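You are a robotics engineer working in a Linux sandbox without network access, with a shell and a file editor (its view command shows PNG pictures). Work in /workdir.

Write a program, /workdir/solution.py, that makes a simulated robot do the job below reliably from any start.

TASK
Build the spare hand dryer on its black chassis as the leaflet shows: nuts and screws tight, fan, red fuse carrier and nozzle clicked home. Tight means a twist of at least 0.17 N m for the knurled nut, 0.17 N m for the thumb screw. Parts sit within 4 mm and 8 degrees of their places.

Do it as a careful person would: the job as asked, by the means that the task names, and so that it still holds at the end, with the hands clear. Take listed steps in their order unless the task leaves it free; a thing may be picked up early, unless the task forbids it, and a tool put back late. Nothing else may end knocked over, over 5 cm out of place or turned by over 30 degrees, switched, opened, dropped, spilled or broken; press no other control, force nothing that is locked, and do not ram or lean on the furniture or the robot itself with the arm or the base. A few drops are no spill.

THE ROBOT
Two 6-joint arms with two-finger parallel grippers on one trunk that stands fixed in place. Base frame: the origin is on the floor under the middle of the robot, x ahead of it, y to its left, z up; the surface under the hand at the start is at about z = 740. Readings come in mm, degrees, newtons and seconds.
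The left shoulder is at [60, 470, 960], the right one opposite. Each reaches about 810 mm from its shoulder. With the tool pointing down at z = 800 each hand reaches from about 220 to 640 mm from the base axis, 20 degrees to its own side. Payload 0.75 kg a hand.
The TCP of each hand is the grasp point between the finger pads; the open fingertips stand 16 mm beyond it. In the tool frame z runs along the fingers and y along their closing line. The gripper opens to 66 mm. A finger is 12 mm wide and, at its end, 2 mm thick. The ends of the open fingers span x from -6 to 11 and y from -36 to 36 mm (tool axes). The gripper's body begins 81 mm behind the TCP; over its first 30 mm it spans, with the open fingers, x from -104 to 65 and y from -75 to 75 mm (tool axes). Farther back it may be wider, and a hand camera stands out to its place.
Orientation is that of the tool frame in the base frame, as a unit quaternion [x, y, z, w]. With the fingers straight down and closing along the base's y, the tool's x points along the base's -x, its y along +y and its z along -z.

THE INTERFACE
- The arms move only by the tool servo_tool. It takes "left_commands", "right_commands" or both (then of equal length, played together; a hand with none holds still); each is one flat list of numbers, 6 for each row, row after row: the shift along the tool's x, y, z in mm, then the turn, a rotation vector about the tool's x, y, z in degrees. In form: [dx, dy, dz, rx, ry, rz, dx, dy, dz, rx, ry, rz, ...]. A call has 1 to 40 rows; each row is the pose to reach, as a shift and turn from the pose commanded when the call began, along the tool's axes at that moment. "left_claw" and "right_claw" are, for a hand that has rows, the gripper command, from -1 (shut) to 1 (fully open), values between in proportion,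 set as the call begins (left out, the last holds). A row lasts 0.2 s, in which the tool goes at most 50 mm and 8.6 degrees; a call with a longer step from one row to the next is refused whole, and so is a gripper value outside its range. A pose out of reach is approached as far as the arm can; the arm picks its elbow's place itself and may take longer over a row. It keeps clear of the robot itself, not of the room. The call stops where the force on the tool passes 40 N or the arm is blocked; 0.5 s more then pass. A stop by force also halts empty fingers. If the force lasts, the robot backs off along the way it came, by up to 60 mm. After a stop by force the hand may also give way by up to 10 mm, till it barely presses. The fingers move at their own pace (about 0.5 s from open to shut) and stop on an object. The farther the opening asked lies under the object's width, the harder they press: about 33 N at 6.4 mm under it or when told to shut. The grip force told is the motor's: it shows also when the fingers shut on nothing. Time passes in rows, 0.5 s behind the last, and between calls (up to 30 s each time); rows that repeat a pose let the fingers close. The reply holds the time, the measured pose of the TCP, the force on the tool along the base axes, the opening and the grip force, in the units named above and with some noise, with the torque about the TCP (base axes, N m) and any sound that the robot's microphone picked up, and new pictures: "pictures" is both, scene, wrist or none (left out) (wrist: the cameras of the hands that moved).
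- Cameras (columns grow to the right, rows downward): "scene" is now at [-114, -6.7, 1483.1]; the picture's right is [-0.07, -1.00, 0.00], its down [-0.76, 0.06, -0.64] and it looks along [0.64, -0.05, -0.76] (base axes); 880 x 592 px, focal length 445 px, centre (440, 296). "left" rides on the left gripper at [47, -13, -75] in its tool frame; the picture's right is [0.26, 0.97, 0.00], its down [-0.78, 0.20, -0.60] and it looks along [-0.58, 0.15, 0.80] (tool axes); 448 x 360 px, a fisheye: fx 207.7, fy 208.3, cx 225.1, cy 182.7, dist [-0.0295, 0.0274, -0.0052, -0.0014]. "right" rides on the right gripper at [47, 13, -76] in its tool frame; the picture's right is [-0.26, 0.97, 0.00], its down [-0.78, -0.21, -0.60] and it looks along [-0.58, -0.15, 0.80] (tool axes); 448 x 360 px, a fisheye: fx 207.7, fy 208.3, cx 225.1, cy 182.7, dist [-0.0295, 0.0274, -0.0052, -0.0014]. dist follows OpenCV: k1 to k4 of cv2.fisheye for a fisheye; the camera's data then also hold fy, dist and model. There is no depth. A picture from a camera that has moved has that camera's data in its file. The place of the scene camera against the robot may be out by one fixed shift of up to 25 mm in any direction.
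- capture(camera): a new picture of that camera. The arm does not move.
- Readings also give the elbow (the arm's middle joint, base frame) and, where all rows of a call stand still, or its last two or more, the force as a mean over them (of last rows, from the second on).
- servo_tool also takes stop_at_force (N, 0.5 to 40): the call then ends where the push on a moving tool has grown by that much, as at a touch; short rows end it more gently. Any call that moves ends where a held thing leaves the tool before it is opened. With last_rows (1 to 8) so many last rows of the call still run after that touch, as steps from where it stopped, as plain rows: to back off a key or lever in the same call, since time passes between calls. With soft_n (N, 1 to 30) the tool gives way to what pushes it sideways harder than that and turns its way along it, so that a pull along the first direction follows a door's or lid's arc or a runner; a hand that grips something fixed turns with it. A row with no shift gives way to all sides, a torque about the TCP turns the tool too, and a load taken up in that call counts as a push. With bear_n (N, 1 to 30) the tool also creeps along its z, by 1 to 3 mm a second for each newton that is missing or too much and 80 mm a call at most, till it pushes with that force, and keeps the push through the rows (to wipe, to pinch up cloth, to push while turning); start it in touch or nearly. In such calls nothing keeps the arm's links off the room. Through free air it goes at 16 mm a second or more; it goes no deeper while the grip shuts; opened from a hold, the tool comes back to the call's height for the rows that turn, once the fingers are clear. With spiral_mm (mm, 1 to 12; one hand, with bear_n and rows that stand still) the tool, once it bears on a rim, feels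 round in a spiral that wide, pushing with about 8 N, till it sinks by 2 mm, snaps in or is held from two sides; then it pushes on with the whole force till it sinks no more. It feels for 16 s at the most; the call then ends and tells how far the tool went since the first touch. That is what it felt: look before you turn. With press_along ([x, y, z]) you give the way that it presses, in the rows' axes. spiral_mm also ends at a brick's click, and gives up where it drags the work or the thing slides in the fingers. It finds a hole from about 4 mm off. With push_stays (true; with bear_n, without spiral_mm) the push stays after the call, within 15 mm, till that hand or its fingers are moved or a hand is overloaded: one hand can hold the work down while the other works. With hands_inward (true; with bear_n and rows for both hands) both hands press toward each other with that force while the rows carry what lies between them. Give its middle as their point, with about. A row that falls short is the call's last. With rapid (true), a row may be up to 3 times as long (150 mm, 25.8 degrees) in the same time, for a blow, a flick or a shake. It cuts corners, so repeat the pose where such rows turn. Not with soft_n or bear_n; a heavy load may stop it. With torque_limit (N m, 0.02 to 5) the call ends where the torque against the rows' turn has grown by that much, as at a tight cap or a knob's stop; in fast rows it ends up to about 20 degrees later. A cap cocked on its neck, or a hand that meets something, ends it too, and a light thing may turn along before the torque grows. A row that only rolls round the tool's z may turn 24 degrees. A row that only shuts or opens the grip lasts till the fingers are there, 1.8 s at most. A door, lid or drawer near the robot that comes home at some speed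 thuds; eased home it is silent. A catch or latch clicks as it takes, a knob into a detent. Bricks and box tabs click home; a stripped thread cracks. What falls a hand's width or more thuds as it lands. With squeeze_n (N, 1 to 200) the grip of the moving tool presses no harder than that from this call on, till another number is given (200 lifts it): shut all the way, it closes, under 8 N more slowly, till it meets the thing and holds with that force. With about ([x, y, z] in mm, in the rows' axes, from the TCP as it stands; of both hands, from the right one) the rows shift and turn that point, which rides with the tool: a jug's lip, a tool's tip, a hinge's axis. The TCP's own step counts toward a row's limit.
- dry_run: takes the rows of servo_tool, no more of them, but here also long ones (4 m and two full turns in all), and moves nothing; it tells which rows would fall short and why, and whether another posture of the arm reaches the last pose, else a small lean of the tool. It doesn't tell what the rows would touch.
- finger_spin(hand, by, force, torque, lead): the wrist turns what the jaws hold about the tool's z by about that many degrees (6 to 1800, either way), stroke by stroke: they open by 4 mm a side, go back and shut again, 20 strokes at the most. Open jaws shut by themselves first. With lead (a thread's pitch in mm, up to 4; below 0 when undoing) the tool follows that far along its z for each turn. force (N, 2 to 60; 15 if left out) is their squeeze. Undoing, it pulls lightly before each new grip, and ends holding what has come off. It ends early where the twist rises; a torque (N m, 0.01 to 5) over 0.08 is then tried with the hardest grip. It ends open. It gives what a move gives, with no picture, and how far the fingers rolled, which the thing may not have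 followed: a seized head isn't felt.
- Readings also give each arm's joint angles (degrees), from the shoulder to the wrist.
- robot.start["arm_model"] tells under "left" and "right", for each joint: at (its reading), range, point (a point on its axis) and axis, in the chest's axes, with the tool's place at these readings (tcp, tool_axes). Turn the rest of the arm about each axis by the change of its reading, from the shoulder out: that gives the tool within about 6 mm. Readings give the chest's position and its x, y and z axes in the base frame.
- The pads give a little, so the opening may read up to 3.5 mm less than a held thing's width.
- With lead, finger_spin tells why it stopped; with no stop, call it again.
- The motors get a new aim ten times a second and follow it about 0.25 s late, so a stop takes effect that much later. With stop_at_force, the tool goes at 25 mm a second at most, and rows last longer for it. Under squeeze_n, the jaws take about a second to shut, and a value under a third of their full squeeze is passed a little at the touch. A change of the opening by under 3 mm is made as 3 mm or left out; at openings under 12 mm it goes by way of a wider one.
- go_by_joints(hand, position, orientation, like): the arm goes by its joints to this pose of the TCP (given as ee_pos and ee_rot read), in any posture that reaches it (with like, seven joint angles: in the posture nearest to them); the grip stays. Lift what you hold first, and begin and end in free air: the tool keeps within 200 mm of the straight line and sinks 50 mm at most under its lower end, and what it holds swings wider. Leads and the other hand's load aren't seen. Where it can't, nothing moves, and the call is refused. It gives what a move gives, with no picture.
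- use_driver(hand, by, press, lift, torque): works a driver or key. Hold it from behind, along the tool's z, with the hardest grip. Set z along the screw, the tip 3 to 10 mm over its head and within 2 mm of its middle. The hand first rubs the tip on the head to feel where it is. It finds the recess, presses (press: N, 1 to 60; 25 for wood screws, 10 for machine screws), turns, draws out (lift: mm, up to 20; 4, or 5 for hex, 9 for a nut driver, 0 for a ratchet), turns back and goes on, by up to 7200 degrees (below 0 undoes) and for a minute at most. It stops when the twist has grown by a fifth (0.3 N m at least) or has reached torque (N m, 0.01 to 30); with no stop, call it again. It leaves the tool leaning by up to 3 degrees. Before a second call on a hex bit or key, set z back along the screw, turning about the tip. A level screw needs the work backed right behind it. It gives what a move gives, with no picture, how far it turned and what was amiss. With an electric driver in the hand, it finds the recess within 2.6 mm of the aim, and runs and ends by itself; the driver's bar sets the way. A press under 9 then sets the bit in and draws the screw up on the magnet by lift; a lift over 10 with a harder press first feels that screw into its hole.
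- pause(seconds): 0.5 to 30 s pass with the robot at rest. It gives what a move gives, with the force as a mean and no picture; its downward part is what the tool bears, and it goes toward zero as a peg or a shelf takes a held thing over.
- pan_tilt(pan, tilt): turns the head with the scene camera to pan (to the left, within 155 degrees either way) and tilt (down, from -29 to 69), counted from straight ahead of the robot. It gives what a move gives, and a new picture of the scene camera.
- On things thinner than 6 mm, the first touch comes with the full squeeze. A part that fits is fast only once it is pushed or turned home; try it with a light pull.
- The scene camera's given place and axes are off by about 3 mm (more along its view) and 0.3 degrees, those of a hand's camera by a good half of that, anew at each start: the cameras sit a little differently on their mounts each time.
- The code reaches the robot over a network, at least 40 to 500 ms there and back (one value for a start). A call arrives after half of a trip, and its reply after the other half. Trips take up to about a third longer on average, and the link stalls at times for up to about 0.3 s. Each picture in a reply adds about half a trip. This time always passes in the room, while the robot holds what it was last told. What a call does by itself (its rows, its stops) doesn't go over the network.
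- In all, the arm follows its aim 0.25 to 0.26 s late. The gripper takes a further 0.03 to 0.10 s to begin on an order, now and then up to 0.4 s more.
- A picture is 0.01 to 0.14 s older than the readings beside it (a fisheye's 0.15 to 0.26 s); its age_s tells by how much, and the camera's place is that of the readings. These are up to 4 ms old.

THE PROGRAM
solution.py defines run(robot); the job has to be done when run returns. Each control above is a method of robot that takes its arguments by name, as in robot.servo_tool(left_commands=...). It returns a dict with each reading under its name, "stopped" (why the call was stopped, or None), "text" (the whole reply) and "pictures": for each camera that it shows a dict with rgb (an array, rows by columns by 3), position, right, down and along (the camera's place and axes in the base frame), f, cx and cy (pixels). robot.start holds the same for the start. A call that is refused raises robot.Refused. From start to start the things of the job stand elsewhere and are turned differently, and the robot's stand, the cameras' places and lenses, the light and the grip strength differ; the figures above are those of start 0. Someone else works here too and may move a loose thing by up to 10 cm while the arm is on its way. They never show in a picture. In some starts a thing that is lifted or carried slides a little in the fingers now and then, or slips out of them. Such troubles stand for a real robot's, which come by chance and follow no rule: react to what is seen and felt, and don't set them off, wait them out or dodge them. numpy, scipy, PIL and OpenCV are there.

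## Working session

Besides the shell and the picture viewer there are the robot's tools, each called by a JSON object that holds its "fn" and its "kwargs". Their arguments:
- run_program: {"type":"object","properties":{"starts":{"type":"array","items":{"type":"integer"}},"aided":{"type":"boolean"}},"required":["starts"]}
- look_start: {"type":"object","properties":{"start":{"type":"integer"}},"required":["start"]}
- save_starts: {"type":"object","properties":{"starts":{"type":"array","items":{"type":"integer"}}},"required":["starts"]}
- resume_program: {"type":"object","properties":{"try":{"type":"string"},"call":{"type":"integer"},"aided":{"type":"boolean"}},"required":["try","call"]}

Start 0 reads:
clock: 0.0
left_ee_pos: [365.0, 203.2, 1008.6]
left_ee_rot: [0.002, 1.0, 0.007, -0.008]
left_wrist_force: [0.3, 0.8, -0.5]
left_ft_torque: [0.01, -0.01, 0.01]
left_opening: 65.9
left_grip_force: 0.0
left_joint angles: [41.2, 10.2, 0.0, 86.7, 0.0, 84.3, 40.9]
left_elbow: [144.0, 396.0, 1245.0]
right_ee_pos: [274.3, -89.5, 1073.5]
right_ee_rot: [-0.003, 1.0, -0.009, -0.005]
right_wrist_force: [0.6, -0.2, -0.6]
right_ft_torque: [-0.04, 0.04, -0.01]
right_opening: 65.9
right_grip_force: 0.0
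right_joint angles: [60.6, 16.9, 0.0, 64.8, 0.1, 99.5, 60.2]
right_elbow: [130.9, -344.0, 1230.0]
chest position: [-0.1, 0.0, 959.9]
chest axes: [[1.0, 0.0, 0.0], [0.0, 1.0, 0.0], [0.0, 0.0, 1.0]]
head pan, tilt: [-4.2, 49.9]
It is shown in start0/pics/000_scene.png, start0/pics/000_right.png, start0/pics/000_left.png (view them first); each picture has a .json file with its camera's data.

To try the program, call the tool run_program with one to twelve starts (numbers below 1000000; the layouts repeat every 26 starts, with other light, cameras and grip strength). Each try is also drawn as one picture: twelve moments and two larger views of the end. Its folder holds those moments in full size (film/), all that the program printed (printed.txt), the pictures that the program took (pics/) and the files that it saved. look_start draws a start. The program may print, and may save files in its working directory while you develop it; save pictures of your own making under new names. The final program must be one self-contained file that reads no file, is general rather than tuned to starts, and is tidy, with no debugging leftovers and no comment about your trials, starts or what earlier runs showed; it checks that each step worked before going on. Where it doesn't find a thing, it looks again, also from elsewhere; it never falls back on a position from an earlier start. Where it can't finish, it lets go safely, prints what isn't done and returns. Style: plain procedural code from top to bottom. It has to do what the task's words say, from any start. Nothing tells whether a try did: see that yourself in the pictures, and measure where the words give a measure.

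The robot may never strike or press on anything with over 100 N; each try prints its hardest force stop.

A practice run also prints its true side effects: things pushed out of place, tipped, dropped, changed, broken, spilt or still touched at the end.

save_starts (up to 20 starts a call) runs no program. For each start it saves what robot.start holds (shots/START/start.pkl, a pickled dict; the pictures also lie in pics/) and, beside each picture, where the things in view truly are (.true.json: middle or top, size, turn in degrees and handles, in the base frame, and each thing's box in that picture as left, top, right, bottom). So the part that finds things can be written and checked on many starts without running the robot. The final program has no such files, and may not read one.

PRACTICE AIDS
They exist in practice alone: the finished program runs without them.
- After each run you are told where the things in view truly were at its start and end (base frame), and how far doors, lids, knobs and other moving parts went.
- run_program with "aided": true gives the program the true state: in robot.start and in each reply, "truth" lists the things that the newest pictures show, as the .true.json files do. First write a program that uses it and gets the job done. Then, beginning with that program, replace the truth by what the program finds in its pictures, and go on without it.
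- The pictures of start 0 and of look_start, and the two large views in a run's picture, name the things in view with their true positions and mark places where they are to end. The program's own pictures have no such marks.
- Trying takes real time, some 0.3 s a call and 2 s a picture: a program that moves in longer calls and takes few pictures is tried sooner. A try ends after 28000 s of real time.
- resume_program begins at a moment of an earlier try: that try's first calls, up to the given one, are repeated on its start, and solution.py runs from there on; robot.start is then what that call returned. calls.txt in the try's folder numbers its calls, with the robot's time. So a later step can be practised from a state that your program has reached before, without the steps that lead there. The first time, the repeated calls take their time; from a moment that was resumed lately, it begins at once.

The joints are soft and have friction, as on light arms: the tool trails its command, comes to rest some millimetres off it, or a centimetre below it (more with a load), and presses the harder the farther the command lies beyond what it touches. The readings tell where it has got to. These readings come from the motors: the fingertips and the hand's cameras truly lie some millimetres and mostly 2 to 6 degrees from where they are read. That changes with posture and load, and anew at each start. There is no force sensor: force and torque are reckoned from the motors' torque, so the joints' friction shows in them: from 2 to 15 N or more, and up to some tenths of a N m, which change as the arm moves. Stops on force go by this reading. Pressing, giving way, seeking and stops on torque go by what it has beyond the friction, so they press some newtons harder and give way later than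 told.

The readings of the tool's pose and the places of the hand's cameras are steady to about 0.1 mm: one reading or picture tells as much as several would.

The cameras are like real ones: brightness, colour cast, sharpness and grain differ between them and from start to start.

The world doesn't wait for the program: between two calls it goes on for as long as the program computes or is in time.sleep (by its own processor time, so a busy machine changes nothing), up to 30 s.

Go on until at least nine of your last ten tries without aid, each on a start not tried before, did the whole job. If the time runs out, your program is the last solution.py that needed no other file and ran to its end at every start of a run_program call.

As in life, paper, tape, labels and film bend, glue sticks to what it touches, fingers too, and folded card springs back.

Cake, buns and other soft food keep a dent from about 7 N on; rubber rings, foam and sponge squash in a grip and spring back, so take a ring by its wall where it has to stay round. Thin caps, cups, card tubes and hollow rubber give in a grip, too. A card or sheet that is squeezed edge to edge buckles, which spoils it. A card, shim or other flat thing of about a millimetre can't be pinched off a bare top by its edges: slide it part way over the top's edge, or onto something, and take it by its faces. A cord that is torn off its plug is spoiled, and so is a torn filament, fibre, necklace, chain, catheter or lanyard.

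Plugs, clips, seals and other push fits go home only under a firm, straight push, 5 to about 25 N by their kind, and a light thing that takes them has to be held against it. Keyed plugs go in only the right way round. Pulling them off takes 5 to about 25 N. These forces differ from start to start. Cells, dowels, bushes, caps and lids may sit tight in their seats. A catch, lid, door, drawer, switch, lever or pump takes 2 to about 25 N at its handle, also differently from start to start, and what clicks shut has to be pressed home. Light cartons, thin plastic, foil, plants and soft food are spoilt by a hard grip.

```bash
cd /workdir; ls -laR . | head -60; cat start0/pics/*.json; nproc; free -g; python3 -c "import cv2, scipy, numpy; print(cv2.__version__, scipy.__version__, numpy.__version__)"; pip list 2>/dev/null
```

```text
.:
total 16
drwxr-xr-x  4 agent agent 4096 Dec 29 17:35 .
drwxr-xr-x 22 root  root  4096 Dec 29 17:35 ..
drwxr-xr-x  2 agent agent 4096 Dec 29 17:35 pics
drwxr-xr-x  3 agent agent 4096 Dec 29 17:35 start0

./pics:
total 8
drwxr-xr-x 2 agent agent 4096 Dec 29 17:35 .
drwxr-xr-x 4 agent agent 4096 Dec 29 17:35 ..

./start0:
total 12
drwxr-xr-x 3 agent agent 4096 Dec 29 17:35 .
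drwxr-xr-x 4 agent agent 4096 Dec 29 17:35 ..
drwxr-xr-x 2 agent agent 4096 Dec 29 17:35 pics

./start0/pics:
total 1172
drwxr-xr-x 2 agent agent   4096 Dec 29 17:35 .
drwxr-xr-x 3 agent agent   4096 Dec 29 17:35 ..
-rw-r--r-- 1 agent agent    274 Jan  1  1970 000_left.json
-rw-r--r-- 1 agent agent 255816 Jan  1  1970 000_left.png
-rw-r--r-- 1 agent agent    276 Jan  1  1970 000_right.json
-rw-r--r-- 1 agent agent 239194 Jan  1  1970 000_right.png
-rw-r--r-- 1 agent agent    197 Jan  1  1970 000_scene.json
-rw-r--r-- 1 agent agent 679738 Jan  1  1970 000_scene.png
{"position": [319.0, 190.6, 1084.3], "right": [-0.2527, 0.9673, 0.0184], "down": [0.7871, 0.1944, 0.5853], "along": [0.5627, 0.1624, -0.8106], "f": 207.7, "cx": 225.1, "cy": 182.7, "fy": 208.3, "dist": [-0.0295, 0.0274, -0.0052, -0.0014], "model": "fisheye", "age_s": 0.212}{"position": [228.0, -75.7, 1149.6], "right": [0.2498, 0.9681, -0.0205], "down": [0.7848, -0.1901, 0.5899], "along": [0.5671, -0.1635, -0.8072], "f": 207.7, "cx": 225.1, "cy": 182.7, "fy": 208.3, "dist": [-0.0295, 0.0274, -0.0052, -0.0014], "model": "fisheye", "age_s": 0.196}{"position": [-114.0, -6.7, 1483.1], "right": [-0.0725, -0.9974, 0.0], "down": [-0.7626, 0.0554, -0.6445], "along": [0.6428, -0.0467, -0.7646], "f": 445.3, "cx": 440.0, "cy": 296.0, "age_s": 0.016}2
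               total        used        free      shared  buff/cache   available
Mem:               3           0           3           0           0           3
Swap:              0           0           0
4.12.0 1.16.1 2.3.5
```

View /workdir/start0/pics/000_scene.png

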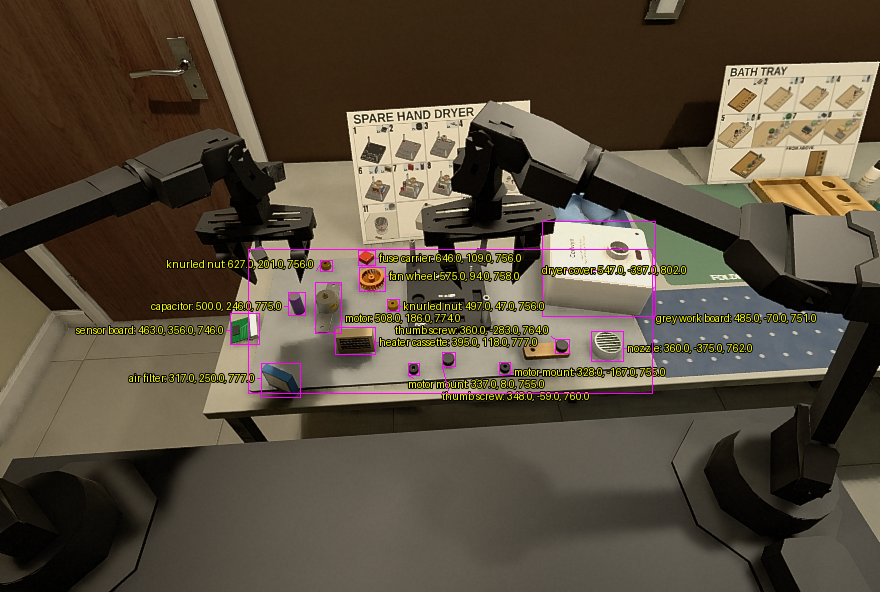

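View /workdir/start0/pics/000_right.png

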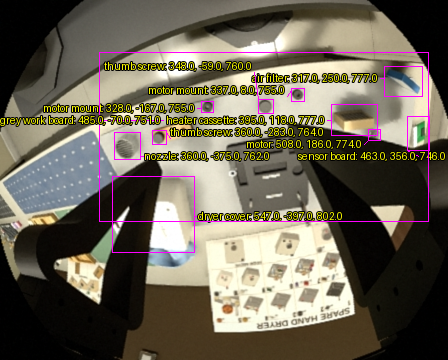

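View /workdir/start0/pics/000_left.png

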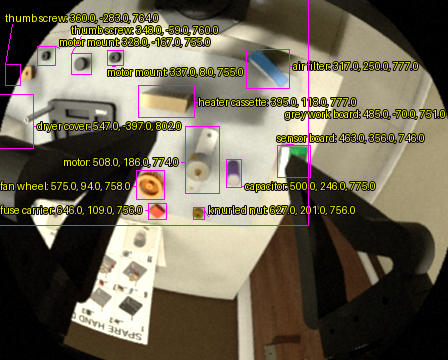

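{"fn": "save_starts", "kwargs": {"starts": [0,1,2,3,4,5,6,7,8,9,10,11,12]}}

```text
shots/0: start.pkl, pics/000_scene.true.json, pics/000_right.true.json, pics/000_left.true.json
shots/1: start.pkl, pics/000_scene.true.json, pics/000_right.true.json, pics/000_left.true.json
shots/2: start.pkl, pics/000_scene.true.json, pics/000_right.true.json, pics/000_left.true.json
shots/3: start.pkl, pics/000_scene.true.json, pics/000_right.true.json, pics/000_left.true.json
shots/4: start.pkl, pics/000_scene.true.json, pics/000_right.true.json, pics/000_left.true.json
shots/5: start.pkl, pics/000_scene.true.json, pics/000_right.true.json, pics/000_left.true.json
shots/6: start.pkl, pics/000_scene.true.json, pics/000_right.true.json, pics/000_left.true.json
shots/7: start.pkl, pics/000_scene.true.json, pics/000_right.true.json, pics/000_left.true.json
shots/8: start.pkl, pics/000_scene.true.json, pics/000_right.true.json, pics/000_left.true.json
shots/9: start.pkl, pics/000_scene.true.json, pics/000_right.true.json, pics/000_left.true.json
shots/10: start.pkl, pics/000_scene.true.json, pics/000_right.true.json, pics/000_left.true.json
shots/11: start.pkl, pics/000_scene.true.json, pics/000_right.true.json, pics/000_left.true.json
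shots/12: start.pkl, pics/000_scene.true.json, pics/000_right.true.json, pics/000_left.true.json
```

{"fn": "look_start", "kwargs": {"start": 1}}

```text
clock: 0.0
left_ee_pos: [373.5, 187.1, 1007.2]
left_ee_rot: [0.002, 1.0, 0.006, -0.008]
left_wrist_force: [0.0, 0.7, 0.4]
left_ft_torque: [0.02, 0.01, -0.01]
left_opening: 66.0
left_grip_force: 0.1
left_joint angles: [42.0, 13.5, 0.0, 82.4, 0.1, 85.3, 41.8]
left_elbow: [154.9, 383.8, 1238.0]
right_ee_pos: [328.8, -128.0, 1032.0]
right_ee_rot: [-0.003, 1.0, -0.008, -0.007]
right_wrist_force: [0.6, 0.9, 0.1]
right_ft_torque: [0.0, 0.0, 0.01]
right_opening: 66.0
right_grip_force: 0.1
right_joint angles: [51.8, 15.9, 0.0, 74.2, 0.1, 91.2, 51.4]
right_elbow: [145.8, -360.1, 1232.0]
chest position: [0.0, 0.1, 960.2]
chest axes: [[1.0, 0.0, 0.0], [0.0, 1.0, 0.0], [0.0, 0.0, 1.0]]
head pan, tilt: [-9.3, 47.3]
pictures: runs/002_start1/pics/000_scene.png, runs/002_start1/pics/000_right.png, runs/002_start1/pics/000_left.png
```

View /workdir/runs/002_start1/pics/000_scene.png

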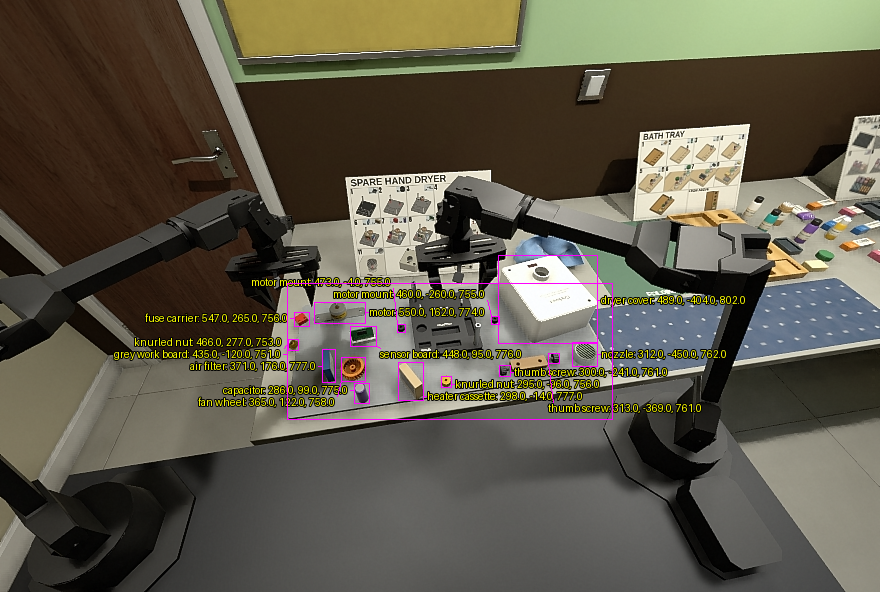

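```bash
cd /workdir; ls -R shots/0 runs; python3 -c "
import json
for t in json.load(open('shots/0/pics/000_scene.true.json')): print(t)
"; cat shots/0/pics/000_scene.true.json | head -c 600; python3 -c "
import pickle
s=pickle.load(open('shots/0/start.pkl','rb'))
for k,v in s.items():
    if k!='pictures': print(k,':',v)
print({k:list(v.keys()) for k,v in s['pictures'].items()})
"
```

```text
runs:
002_start1

runs/002_start1:
pics

runs/002_start1/pics:
000_left.json
000_left.png
000_right.json
000_right.png
000_scene.json
000_scene.png

shots/0:
pics
start.pkl

shots/0/pics:
000_left.json
000_left.png
000_left.true.json
000_right.json
000_right.png
000_right.true.json
000_scene.json
000_scene.png
000_scene.true.json
time_s
things
{"time_s": 0.0, "things": [{"name": "motor", "centre": [508.0, 186.0, 774.0], "size": [140.0, 44.0, 50.0], "yaw": -6.0, "tilt": 0, "foot_top_z": [749.0, 799.0], "box": [315, 282, 341, 333]}, {"name": "dryer cover", "centre": [547.0, -397.0, 802.0], "size": [179.0, 209.0, 107.0], "yaw": -13.0, "tilt": 0, "foot_top_z": [749.0, 856.0], "box": [542, 221, 655, 316]}, {"name": "heater cassette", "centre": [395.0, 118.0, 777.0], "size": [70.0, 20.0, 56.0], "yaw": -90.0, "tilt": 0, "foot_top_z": [749.0, 805.0], "box": [335, 327, 375, 354]}, {"name": "sensor board", "centre": [463.0, 356.0, 746.0], "sistopped : None
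text : clock: 0.0
left_ee_pos: [365.0, 203.2, 1008.6]
left_ee_rot: [0.002, 1.0, 0.007, -0.008]
left_wrist_force: [0.3, 0.8, -0.5]
left_ft_torque: [0.01, -0.01, 0.01]
left_opening: 65.9
left_grip_force: 0.0
left_joint angles: [41.2, 10.2, 0.0, 86.7, 0.0, 84.3, 40.9]
left_elbow: [144.0, 396.0, 1245.0]
right_ee_pos: [274.3, -89.5, 1073.5]
right_ee_rot: [-0.003, 1.0, -0.009, -0.005]
right_wrist_force: [0.6, -0.2, -0.6]
right_ft_torque: [-0.04, 0.04, -0.01]
right_opening: 65.9
right_grip_force: 0.0
right_joint angles: [60.6, 16.9, 0.0, 64.8, 0.1, 99.5, 60.2]
right_elbow: [130.9, -344.0, 1230.0]
chest position: [-0.1, 0.0, 959.9]
chest axes: [[1.0, 0.0, 0.0], [0.0, 1.0, 0.0], [0.0, 0.0, 1.0]]
head pan, tilt: [-4.2, 49.9]
clock : 0.0
left_ee_pos : [365.0, 203.2, 1008.6]
left_ee_rot : [0.002, 1.0, 0.007, -0.008]
left_wrist_force : [0.3, 0.8, -0.5]
left_ft_torque : [0.01, -0.01, 0.01]
left_opening : 65.9
left_grip_force : 0.0
left_joint angles : [41.2, 10.2, 0.0, 86.7, 0.0, 84.3, 40.9]
left_elbow : [144.0, 396.0, 1245.0]
right_ee_pos : [274.3, -89.5, 1073.5]
right_ee_rot : [-0.003, 1.0, -0.009, -0.005]
right_wrist_force : [0.6, -0.2, -0.6]
right_ft_torque : [-0.04, 0.04, -0.01]
right_opening : 65.9
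right_grip_force : 0.0
right_joint angles : [60.6, 16.9, 0.0, 64.8, 0.1, 99.5, 60.2]
right_elbow : [130.9, -344.0, 1230.0]
chest position : [-0.1, 0.0, 959.9]
chest axes : [[1.0, 0.0, 0.0], [0.0, 1.0, 0.0], [0.0, 0.0, 1.0]]
head pan, tilt : [-4.2, 49.9]
arm_model : {'left': {'at': [41.18, 10.22, 0.0, 86.73, 0.01, 84.3, 40.91], 'range': [[-175.0, 175.0], [-104.0, 70.0], [0.0, 0.0], [2.0, 178.0], [-175.0, 175.0], [-105.0, 126.0], [-175.0, 175.0]], 'point': [[60.0, 470.0, -48.0], [60.0, 470.0, 0.0], [60.0, 470.0, 0.0], [144.2, 396.4, 284.7], [293.6, 265.7, 260.5], [368.3, 200.3, 248.4], [366.6, 201.8, 143.7]], 'axis': [[0.0, 0.0, -1.0], [0.6584, 0.7527, 0.0], [0.0, 0.0, 0.0], [0.6584, 0.7527, 0.0], [-0.7472, 0.6535, 0.1209], [0.6584, 0.7527, -0.0001], [0.0165, -0.0143, 0.9998]], 'slides': [False, False, False, False, False, False, False], 'tcp': [365.1, 203.2, 48.7], 'tool_axes': [[-0.9999, 0.0038, 0.0157], [0.004, 0.9999, 0.0142], [-0.0157, 0.0143, -0.9998]]}, 'right': {'at': [60.57, 16.89, 0.0, 64.78, 0.08, 99.54, 60.22], 'range': [[-175.0, 175.0], [-104.0, 70.0], [0.0, 0.0], [2.0, 178.0], [-175.0, 175.0], [-105.0, 126.0], [-175.0, 175.0]], 'point': [[60.0, -470.0, -48.1], [60.0, -470.0, 0.0], [60.0, -470.0, 0.0], [130.8, -344.5, 269.8], [228.1, -172.1, 298.7], [276.7, -85.9, 313.2], [275.5, -87.8, 208.5]], 'axis': [[0.0, 0.0, 1.0], [-0.871, 0.4914, 0.0], [0.0, 0.0, 0.0], [-0.871, 0.4914, 0.0], [0.4862, 0.8618, 0.1449], [-0.8711, 0.4912, 0.0014], [-0.0116, -0.0177, -0.9998]], 'slides': [False, False, False, False, False, False, False], 'tcp': [274.4, -89.5, 113.5], 'tool_axes': [[-0.9999, -0.0055, 0.0109], [-0.0057, 0.9998, -0.0176], [-0.0108, -0.0177, -0.9998]]}}
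{'scene': ['position', 'right', 'down', 'along', 'f', 'cx', 'cy', 'age_s', 'rgb'], 'right': ['position', 'right', 'down', 'along', 'f', 'cx', 'cy', 'fy', 'dist', 'model', 'age_s', 'rgb'], 'left': ['position', 'right', 'down', 'along', 'f', 'cx', 'cy', 'fy', 'dist', 'model', 'age_s', 'rgb']}
```

```bash
cd /workdir; python3 -c "
import json
for s in range(4):
  print('---',s)
  for t in json.load(open(f'shots/{s}/pics/000_scene.true.json'))['things']: print(t)
"
python3 -c "
import cv2, numpy as np
ims=[cv2.imread(f'shots/{s}/pics/000_scene.png')[80:440,180:700] for s in range(12)]
rows=[np.hstack(ims[i*3:i*3+3]) for i in range(4)]
cv2.imwrite('pics/m.png',np.vstack(rows))
"
```

```text
--- 0
{'name': 'motor', 'centre': [508.0, 186.0, 774.0], 'size': [140.0, 44.0, 50.0], 'yaw': -6.0, 'tilt': 0, 'foot_top_z': [749.0, 799.0], 'box': [315, 282, 341, 333]}
{'name': 'dryer cover', 'centre': [547.0, -397.0, 802.0], 'size': [179.0, 209.0, 107.0], 'yaw': -13.0, 'tilt': 0, 'foot_top_z': [749.0, 856.0], 'box': [542, 221, 655, 316]}
{'name': 'heater cassette', 'centre': [395.0, 118.0, 777.0], 'size': [70.0, 20.0, 56.0], 'yaw': -90.0, 'tilt': 0, 'foot_top_z': [749.0, 805.0], 'box': [335, 327, 375, 354]}
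{'name': 'sensor board', 'centre': [463.0, 356.0, 746.0], 'size': [60.0, 14.0, 55.0], 'yaw': 15.0, 'tilt': 94, 'foot_top_z': [737.0, 755.0], 'box': [230, 313, 259, 344]}
{'name': 'air filter', 'centre': [317.0, 250.0, 777.0], 'size': [16.0, 58.0, 56.0], 'yaw': -29.0, 'tilt': 0, 'foot_top_z': [749.0, 805.0], 'box': [261, 363, 300, 397]}
{'name': 'capacitor', 'centre': [500.0, 246.0, 775.0], 'size': [24.0, 24.0, 52.0], 'yaw': -152.0, 'tilt': 0, 'foot_top_z': [749.0, 801.0], 'box': [288, 292, 305, 315]}
{'name': 'motor mount', 'centre': [328.0, -167.0, 755.0], 'size': [20.0, 20.0, 12.0], 'yaw': -133.0, 'tilt': 0, 'foot_top_z': [749.0, 761.0], 'box': [499, 362, 510, 374]}
{'name': 'motor mount', 'centre': [337.0, 8.0, 755.0], 'size': [20.0, 20.0, 12.0], 'yaw': 116.0, 'tilt': 0, 'foot_top_z': [749.0, 761.0], 'box': [408, 363, 419, 375]}
{'name': 'fan wheel', 'centre': [575.0, 94.0, 758.0], 'size': [56.0, 56.0, 19.0], 'yaw': 167.0, 'tilt': 0, 'foot_top_z': [749.0, 768.0], 'box': [359, 267, 385, 291]}
{'name': 'fuse carrier', 'centre': [646.0, 109.0, 756.0], 'size': [28.0, 14.0, 28.0], 'yaw': 141.0, 'tilt': 90, 'foot_top_z': [749.0, 763.0], 'box': [358, 250, 375, 265]}
{'name': 'nozzle', 'centre': [360.0, -375.0, 762.0], 'size': [54.0, 54.0, 26.0], 'yaw': -90.0, 'tilt': 0, 'foot_top_z': [749.0, 775.0], 'box': [591, 331, 623, 361]}
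{'name': 'knurled nut', 'centre': [627.0, 201.0, 756.0], 'size': [23.0, 23.0, 14.0], 'yaw': -52.0, 'tilt': 0, 'foot_top_z': [749.0, 763.0], 'box': [320, 260, 332, 271]}
{'name': 'thumb screw', 'centre': [348.0, -59.0, 760.0], 'size': [24.0, 24.0, 23.0], 'yaw': -27.0, 'tilt': 0, 'foot_top_z': [749.0, 772.0], 'box': [442, 352, 455, 366]}
{'name': 'knurled nut', 'centre': [497.0, 47.0, 756.0], 'size': [23.0, 23.0, 14.0], 'yaw': -100.0, 'tilt': 0, 'foot_top_z': [749.0, 763.0], 'box': [387, 299, 399, 311]}
{'name': 'thumb screw', 'centre': [360.0, -283.0, 764.0], 'size': [24.0, 24.0, 23.0], 'yaw': 90.0, 'tilt': 0, 'foot_top_z': [753.0, 776.0], 'box': [555, 339, 569, 353]}
{'name': 'grey work board', 'centre': [485.0, -70.0, 751.0], 'size': [780.0, 340.0, 23.0], 'yaw': -90.0, 'tilt': 0, 'foot_top_z': [740.0, 763.0], 'box': [248, 249, 652, 393]}
--- 1
{'name': 'motor', 'centre': [550.0, 162.0, 774.0], 'size': [140.0, 44.0, 50.0], 'yaw': -87.0, 'tilt': 0, 'foot_top_z': [749.0, 799.0], 'box': [314, 302, 365, 323]}
{'name': 'dryer cover', 'centre': [489.0, -404.0, 802.0], 'size': [179.0, 209.0, 107.0], 'yaw': 101.0, 'tilt': 0, 'foot_top_z': [749.0, 856.0], 'box': [498, 255, 597, 343]}
{'name': 'heater cassette', 'centre': [298.0, -14.0, 777.0], 'size': [70.0, 20.0, 56.0], 'yaw': 28.0, 'tilt': 0, 'foot_top_z': [749.0, 805.0], 'box': [398, 362, 423, 400]}
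{'name': 'sensor board', 'centre': [448.0, 95.0, 776.0], 'size': [60.0, 14.0, 55.0], 'yaw': -84.0, 'tilt': 0, 'foot_top_z': [749.0, 804.0], 'box': [350, 326, 376, 346]}
{'name': 'air filter', 'centre': [371.0, 176.0, 777.0], 'size': [16.0, 58.0, 56.0], 'yaw': -85.0, 'tilt': 0, 'foot_top_z': [749.0, 805.0], 'box': [322, 349, 335, 382]}
{'name': 'capacitor', 'centre': [286.0, 99.0, 775.0], 'size': [24.0, 24.0, 52.0], 'yaw': 154.0, 'tilt': 0, 'foot_top_z': [749.0, 801.0], 'box': [354, 383, 369, 403]}
{'name': 'motor mount', 'centre': [460.0, -260.0, 755.0], 'size': [20.0, 20.0, 12.0], 'yaw': 132.0, 'tilt': 0, 'foot_top_z': [749.0, 761.0], 'box': [491, 316, 499, 324]}
{'name': 'motor mount', 'centre': [473.0, -4.0, 755.0], 'size': [20.0, 20.0, 12.0], 'yaw': -159.0, 'tilt': 0, 'foot_top_z': [749.0, 761.0], 'box': [397, 324, 405, 332]}
{'name': 'fan wheel', 'centre': [365.0, 122.0, 758.0], 'size': [56.0, 56.0, 19.0], 'yaw': -180.0, 'tilt': 0, 'foot_top_z': [749.0, 768.0], 'box': [341, 357, 365, 381]}
{'name': 'fuse carrier', 'centre': [547.0, 265.0, 756.0], 'size': [28.0, 14.0, 28.0], 'yaw': 124.0, 'tilt': 90, 'foot_top_z': [749.0, 763.0], 'box': [294, 312, 309, 326]}
{'name': 'nozzle', 'centre': [312.0, -450.0, 762.0], 'size': [54.0, 54.0, 26.0], 'yaw': -149.0, 'tilt': 0, 'foot_top_z': [749.0, 775.0], 'box': [572, 342, 597, 366]}
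{'name': 'knurled nut', 'centre': [466.0, 277.0, 753.0], 'size': [23.0, 23.0, 14.0], 'yaw': -42.0, 'tilt': 39, 'foot_top_z': [737.0, 768.0], 'box': [288, 339, 298, 350]}
{'name': 'thumb screw', 'centre': [300.0, -241.0, 761.0], 'size': [24.0, 24.0, 23.0], 'yaw': 1.0, 'tilt': 90, 'foot_top_z': [747.0, 775.0], 'box': [499, 365, 510, 376]}
{'name': 'knurled nut', 'centre': [295.0, -96.0, 756.0], 'size': [23.0, 23.0, 14.0], 'yaw': 97.0, 'tilt': 0, 'foot_top_z': [749.0, 763.0], 'box': [441, 376, 451, 387]}
{'name': 'thumb screw', 'centre': [313.0, -369.0, 761.0], 'size': [24.0, 24.0, 23.0], 'yaw': -3.0, 'tilt': 90, 'foot_top_z': [747.0, 775.0], 'box': [548, 353, 559, 363]}
{'name': 'grey work board', 'centre': [435.0, -120.0, 751.0], 'size': [780.0, 340.0, 23.0], 'yaw': -90.0, 'tilt': 0, 'foot_top_z': [740.0, 763.0], 'box': [287, 283, 612, 419]}
--- 2
{'name': 'motor', 'centre': [628.0, 315.0, 774.0], 'size': [140.0, 44.0, 50.0], 'yaw': -173.0, 'tilt': 0, 'foot_top_z': [749.0, 799.0], 'box': [361, 148, 380, 187]}
{'name': 'dryer cover', 'centre': [530.0, -215.0, 802.0], 'size': [179.0, 209.0, 107.0], 'yaw': -90.0, 'tilt': 0, 'foot_top_z': [749.0, 856.0], 'box': [539, 159, 634, 260]}
{'name': 'heater cassette', 'centre': [510.0, 359.0, 777.0], 'size': [70.0, 20.0, 56.0], 'yaw': 52.0, 'tilt': 0, 'foot_top_z': [749.0, 805.0], 'box': [326, 173, 355, 208]}
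{'name': 'sensor board', 'centre': [348.0, 74.0, 776.0], 'size': [60.0, 14.0, 55.0], 'yaw': 112.0, 'tilt': 0, 'foot_top_z': [749.0, 804.0], 'box': [433, 250, 461, 272]}
{'name': 'air filter', 'centre': [316.0, 414.0, 777.0], 'size': [16.0, 58.0, 56.0], 'yaw': -19.0, 'tilt': 0, 'foot_top_z': [749.0, 805.0], 'box': [275, 237, 308, 267]}
{'name': 'capacitor', 'centre': [647.0, 97.0, 775.0], 'size': [24.0, 24.0, 52.0], 'yaw': -180.0, 'tilt': 0, 'foot_top_z': [749.0, 801.0]}
{'name': 'motor mount', 'centre': [376.0, 399.0, 755.0], 'size': [20.0, 20.0, 12.0], 'yaw': 15.0, 'tilt': 0, 'foot_top_z': [749.0, 761.0], 'box': [305, 233, 315, 243]}
{'name': 'motor mount', 'centre': [608.0, 147.0, 755.0], 'size': [20.0, 20.0, 12.0], 'yaw': -100.0, 'tilt': 0, 'foot_top_z': [749.0, 761.0], 'box': [430, 174, 438, 183]}
{'name': 'fan wheel', 'centre': [511.0, 248.0, 758.0], 'size': [56.0, 56.0, 19.0], 'yaw': 7.0, 'tilt': 0, 'foot_top_z': [749.0, 768.0], 'box': [375, 190, 398, 212]}
{'name': 'fuse carrier', 'centre': [438.0, 244.0, 756.0], 'size': [28.0, 14.0, 28.0], 'yaw': 84.0, 'tilt': 90, 'foot_top_z': [749.0, 763.0], 'box': [374, 218, 389, 232]}
{'name': 'nozzle', 'centre': [364.0, -315.0, 762.0], 'size': [54.0, 54.0, 26.0], 'yaw': -17.0, 'tilt': 0, 'foot_top_z': [749.0, 775.0], 'box': [613, 267, 643, 295]}
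{'name': 'knurled nut', 'centre': [595.0, 411.0, 756.0], 'size': [23.0, 23.0, 14.0], 'yaw': -40.0, 'tilt': 0, 'foot_top_z': [749.0, 763.0], 'box': [327, 165, 337, 175]}
{'name': 'thumb screw', 'centre': [326.0, -107.0, 761.0], 'size': [24.0, 24.0, 23.0], 'yaw': -101.0, 'tilt': 90, 'foot_top_z': [747.0, 775.0], 'box': [523, 279, 535, 291]}
{'name': 'knurled nut', 'centre': [306.0, 322.0, 752.0], 'size': [23.0, 23.0, 14.0], 'yaw': 63.0, 'tilt': 32, 'foot_top_z': [738.0, 766.0], 'box': [328, 262, 340, 273]}
{'name': 'thumb screw', 'centre': [394.0, -181.0, 761.0], 'size': [24.0, 24.0, 23.0], 'yaw': 92.0, 'tilt': 90, 'foot_top_z': [747.0, 775.0], 'box': [559, 255, 570, 267]}
{'name': 'grey work board', 'centre': [485.0, 30.0, 751.0], 'size': [780.0, 340.0, 23.0], 'yaw': -90.0, 'tilt': 0, 'foot_top_z': [740.0, 763.0], 'box': [299, 157, 648, 308]}
--- 3
{'name': 'motor', 'centre': [617.0, 384.0, 771.0], 'size': [140.0, 44.0, 50.0], 'yaw': 92.0, 'tilt': 20, 'foot_top_z': [739.0, 803.0], 'box': [326, 190, 372, 209]}
{'name': 'dryer cover', 'centre': [480.0, -215.0, 802.0], 'size': [179.0, 209.0, 107.0], 'yaw': -90.0, 'tilt': 0, 'foot_top_z': [749.0, 856.0], 'box': [513, 205, 594, 291]}
{'name': 'heater cassette', 'centre': [454.0, 391.0, 777.0], 'size': [70.0, 20.0, 56.0], 'yaw': -67.0, 'tilt': 0, 'foot_top_z': [749.0, 805.0], 'box': [314, 225, 345, 248]}
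{'name': 'sensor board', 'centre': [515.0, 292.0, 776.0], 'size': [60.0, 14.0, 55.0], 'yaw': 151.0, 'tilt': 0, 'foot_top_z': [749.0, 804.0], 'box': [361, 211, 380, 236]}
{'name': 'air filter', 'centre': [423.0, 278.0, 777.0], 'size': [16.0, 58.0, 56.0], 'yaw': -78.0, 'tilt': 0, 'foot_top_z': [749.0, 805.0], 'box': [361, 234, 372, 264]}
{'name': 'capacitor', 'centre': [523.0, 368.0, 775.0], 'size': [24.0, 24.0, 52.0], 'yaw': 107.0, 'tilt': 0, 'foot_top_z': [749.0, 801.0], 'box': [339, 211, 351, 229]}
{'name': 'motor mount', 'centre': [253.0, -65.0, 750.0], 'size': [20.0, 20.0, 12.0], 'yaw': -91.0, 'tilt': 90, 'foot_top_z': [737.0, 762.0], 'box': [484, 319, 492, 327]}
{'name': 'motor mount', 'centre': [531.0, 236.0, 755.0], 'size': [20.0, 20.0, 12.0], 'yaw': -95.0, 'tilt': 0, 'foot_top_z': [749.0, 761.0], 'box': [387, 223, 394, 231]}
{'name': 'fan wheel', 'centre': [475.0, 173.0, 758.0], 'size': [56.0, 56.0, 19.0], 'yaw': 0.0, 'tilt': 0, 'foot_top_z': [749.0, 768.0], 'box': [398, 233, 419, 253]}
{'name': 'fuse carrier', 'centre': [609.0, 80.0, 755.0], 'size': [28.0, 14.0, 28.0], 'yaw': -47.0, 'tilt': 73, 'foot_top_z': [740.0, 769.0], 'box': [440, 209, 453, 217]}
{'name': 'nozzle', 'centre': [334.0, -305.0, 762.0], 'size': [54.0, 54.0, 26.0], 'yaw': 88.0, 'tilt': 0, 'foot_top_z': [749.0, 775.0], 'box': [573, 291, 599, 315]}
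{'name': 'knurled nut', 'centre': [250.0, 326.0, 751.0], 'size': [23.0, 23.0, 14.0], 'yaw': -86.0, 'tilt': 90, 'foot_top_z': [737.0, 765.0], 'box': [329, 302, 339, 311]}
{'name': 'thumb screw', 'centre': [279.0, 171.0, 760.0], 'size': [24.0, 24.0, 23.0], 'yaw': -176.0, 'tilt': 0, 'foot_top_z': [749.0, 772.0], 'box': [390, 295, 400, 306]}
{'name': 'knurled nut', 'centre': [313.0, 412.0, 756.0], 'size': [23.0, 23.0, 14.0], 'yaw': 170.0, 'tilt': 0, 'foot_top_z': [749.0, 763.0], 'box': [303, 277, 314, 287]}
{'name': 'thumb screw', 'centre': [312.0, -242.0, 760.0], 'size': [24.0, 24.0, 23.0], 'yaw': -129.0, 'tilt': 0, 'foot_top_z': [749.0, 772.0], 'box': [556, 302, 567, 313]}
{'name': 'grey work board', 'centre': [435.0, 30.0, 751.0], 'size': [780.0, 340.0, 23.0], 'yaw': -90.0, 'tilt': 0, 'foot_top_z': [740.0, 763.0], 'box': [302, 207, 609, 333]}
```

View /workdir/pics/m.png

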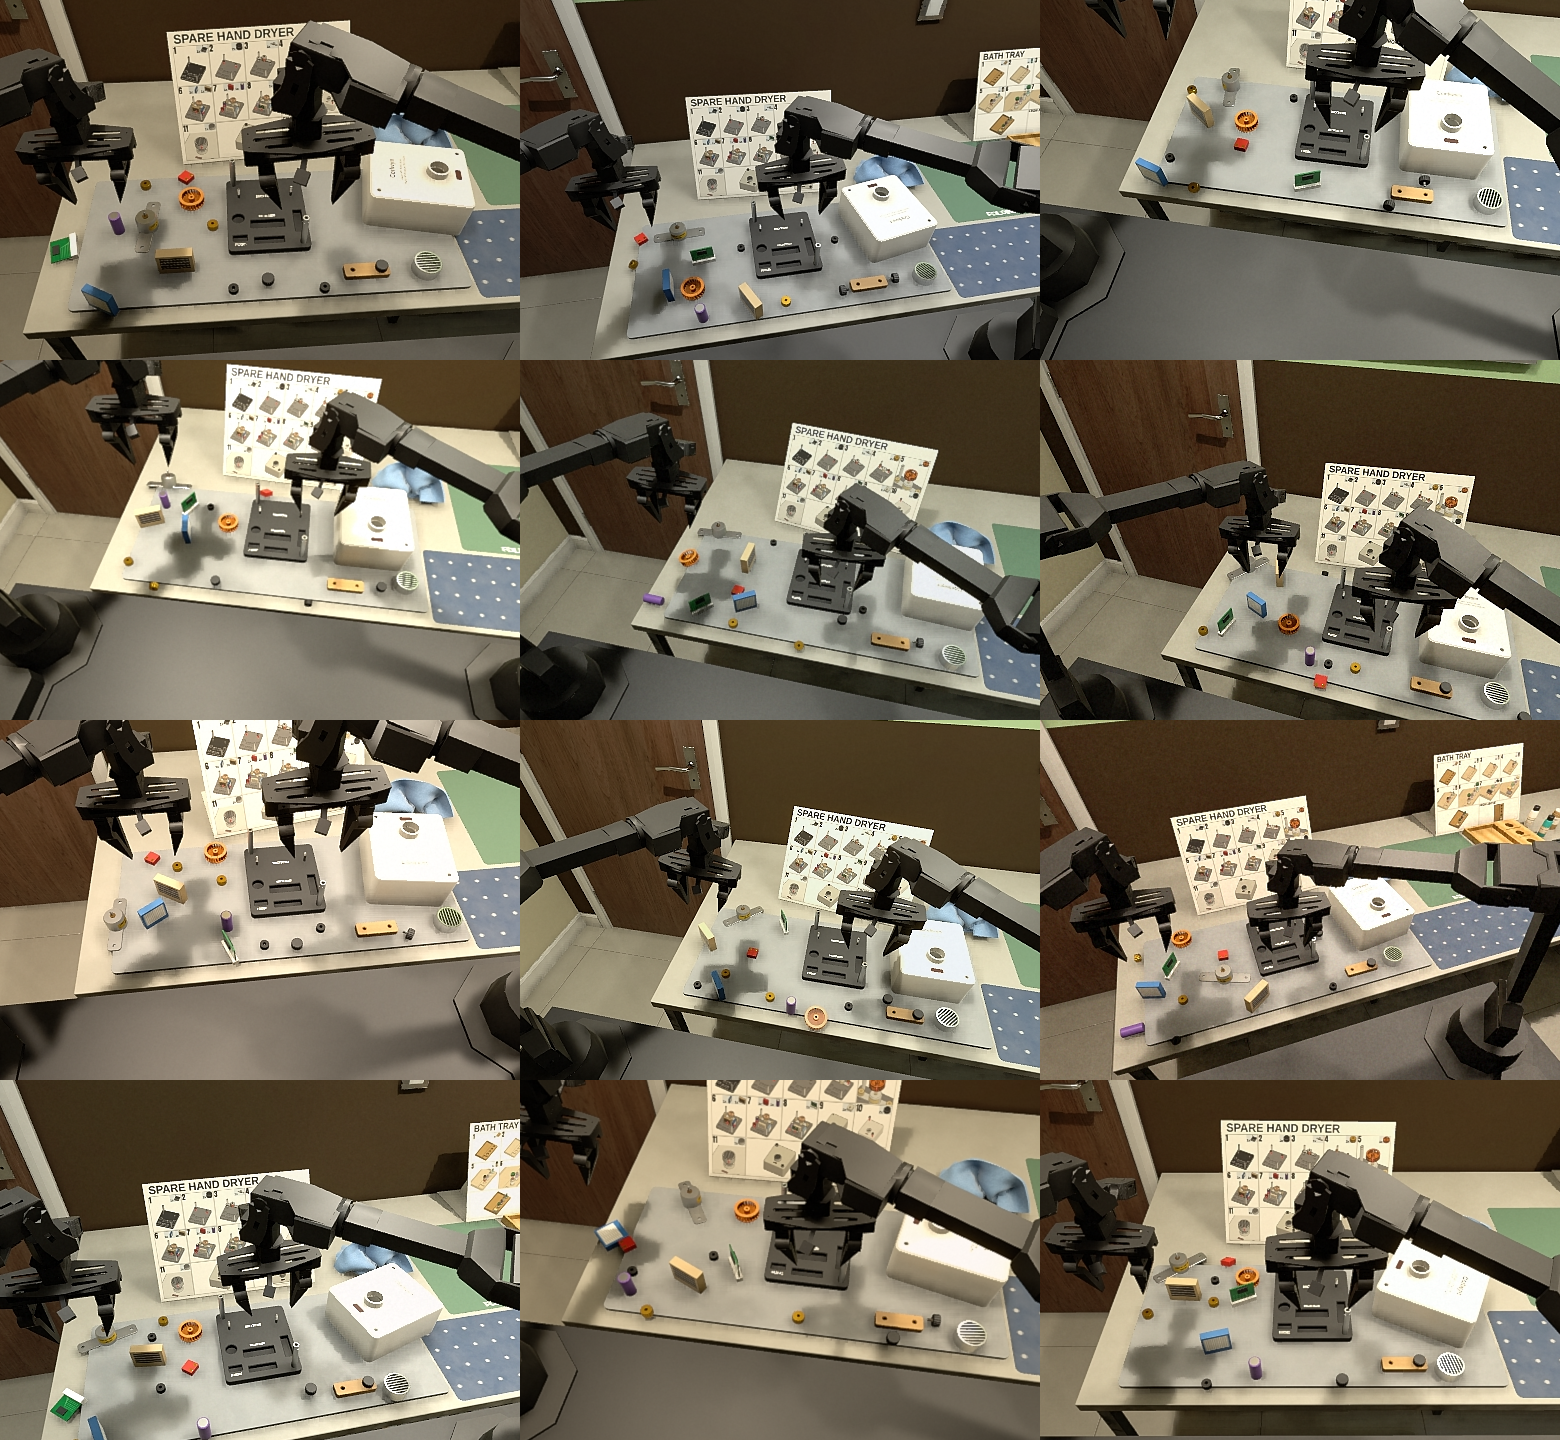

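{"fn": "save_starts", "kwargs": {"starts": [13,14,15,16,17,18,19,20,21,22,23,24,25,26,27,52]}}

```text
shots/13: start.pkl, pics/000_scene.true.json, pics/000_right.true.json, pics/000_left.true.json
shots/14: start.pkl, pics/000_scene.true.json, pics/000_right.true.json, pics/000_left.true.json
shots/15: start.pkl, pics/000_scene.true.json, pics/000_right.true.json, pics/000_left.true.json
shots/16: start.pkl, pics/000_scene.true.json, pics/000_right.true.json, pics/000_left.true.json
shots/17: start.pkl, pics/000_scene.true.json, pics/000_right.true.json, pics/000_left.true.json
shots/18: start.pkl, pics/000_scene.true.json, pics/000_right.true.json, pics/000_left.true.json
shots/19: start.pkl, pics/000_scene.true.json, pics/000_right.true.json, pics/000_left.true.json
shots/20: start.pkl, pics/000_scene.true.json, pics/000_right.true.json, pics/000_left.true.json
shots/21: start.pkl, pics/000_scene.true.json, pics/000_right.true.json, pics/000_left.true.json
shots/22: start.pkl, pics/000_scene.true.json, pics/000_right.true.json, pics/000_left.true.json
shots/23: start.pkl, pics/000_scene.true.json, pics/000_right.true.json, pics/000_left.true.json
shots/24: start.pkl, pics/000_scene.true.json, pics/000_right.true.json, pics/000_left.true.json
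shots/25: start.pkl, pics/000_scene.true.json, pics/000_right.true.json, pics/000_left.true.json
shots/26: start.pkl, pics/000_scene.true.json, pics/000_right.true.json, pics/000_left.true.json
shots/27: start.pkl, pics/000_scene.true.json, pics/000_right.true.json, pics/000_left.true.json
shots/52: start.pkl, pics/000_scene.true.json, pics/000_right.true.json, pics/000_left.true.json
```

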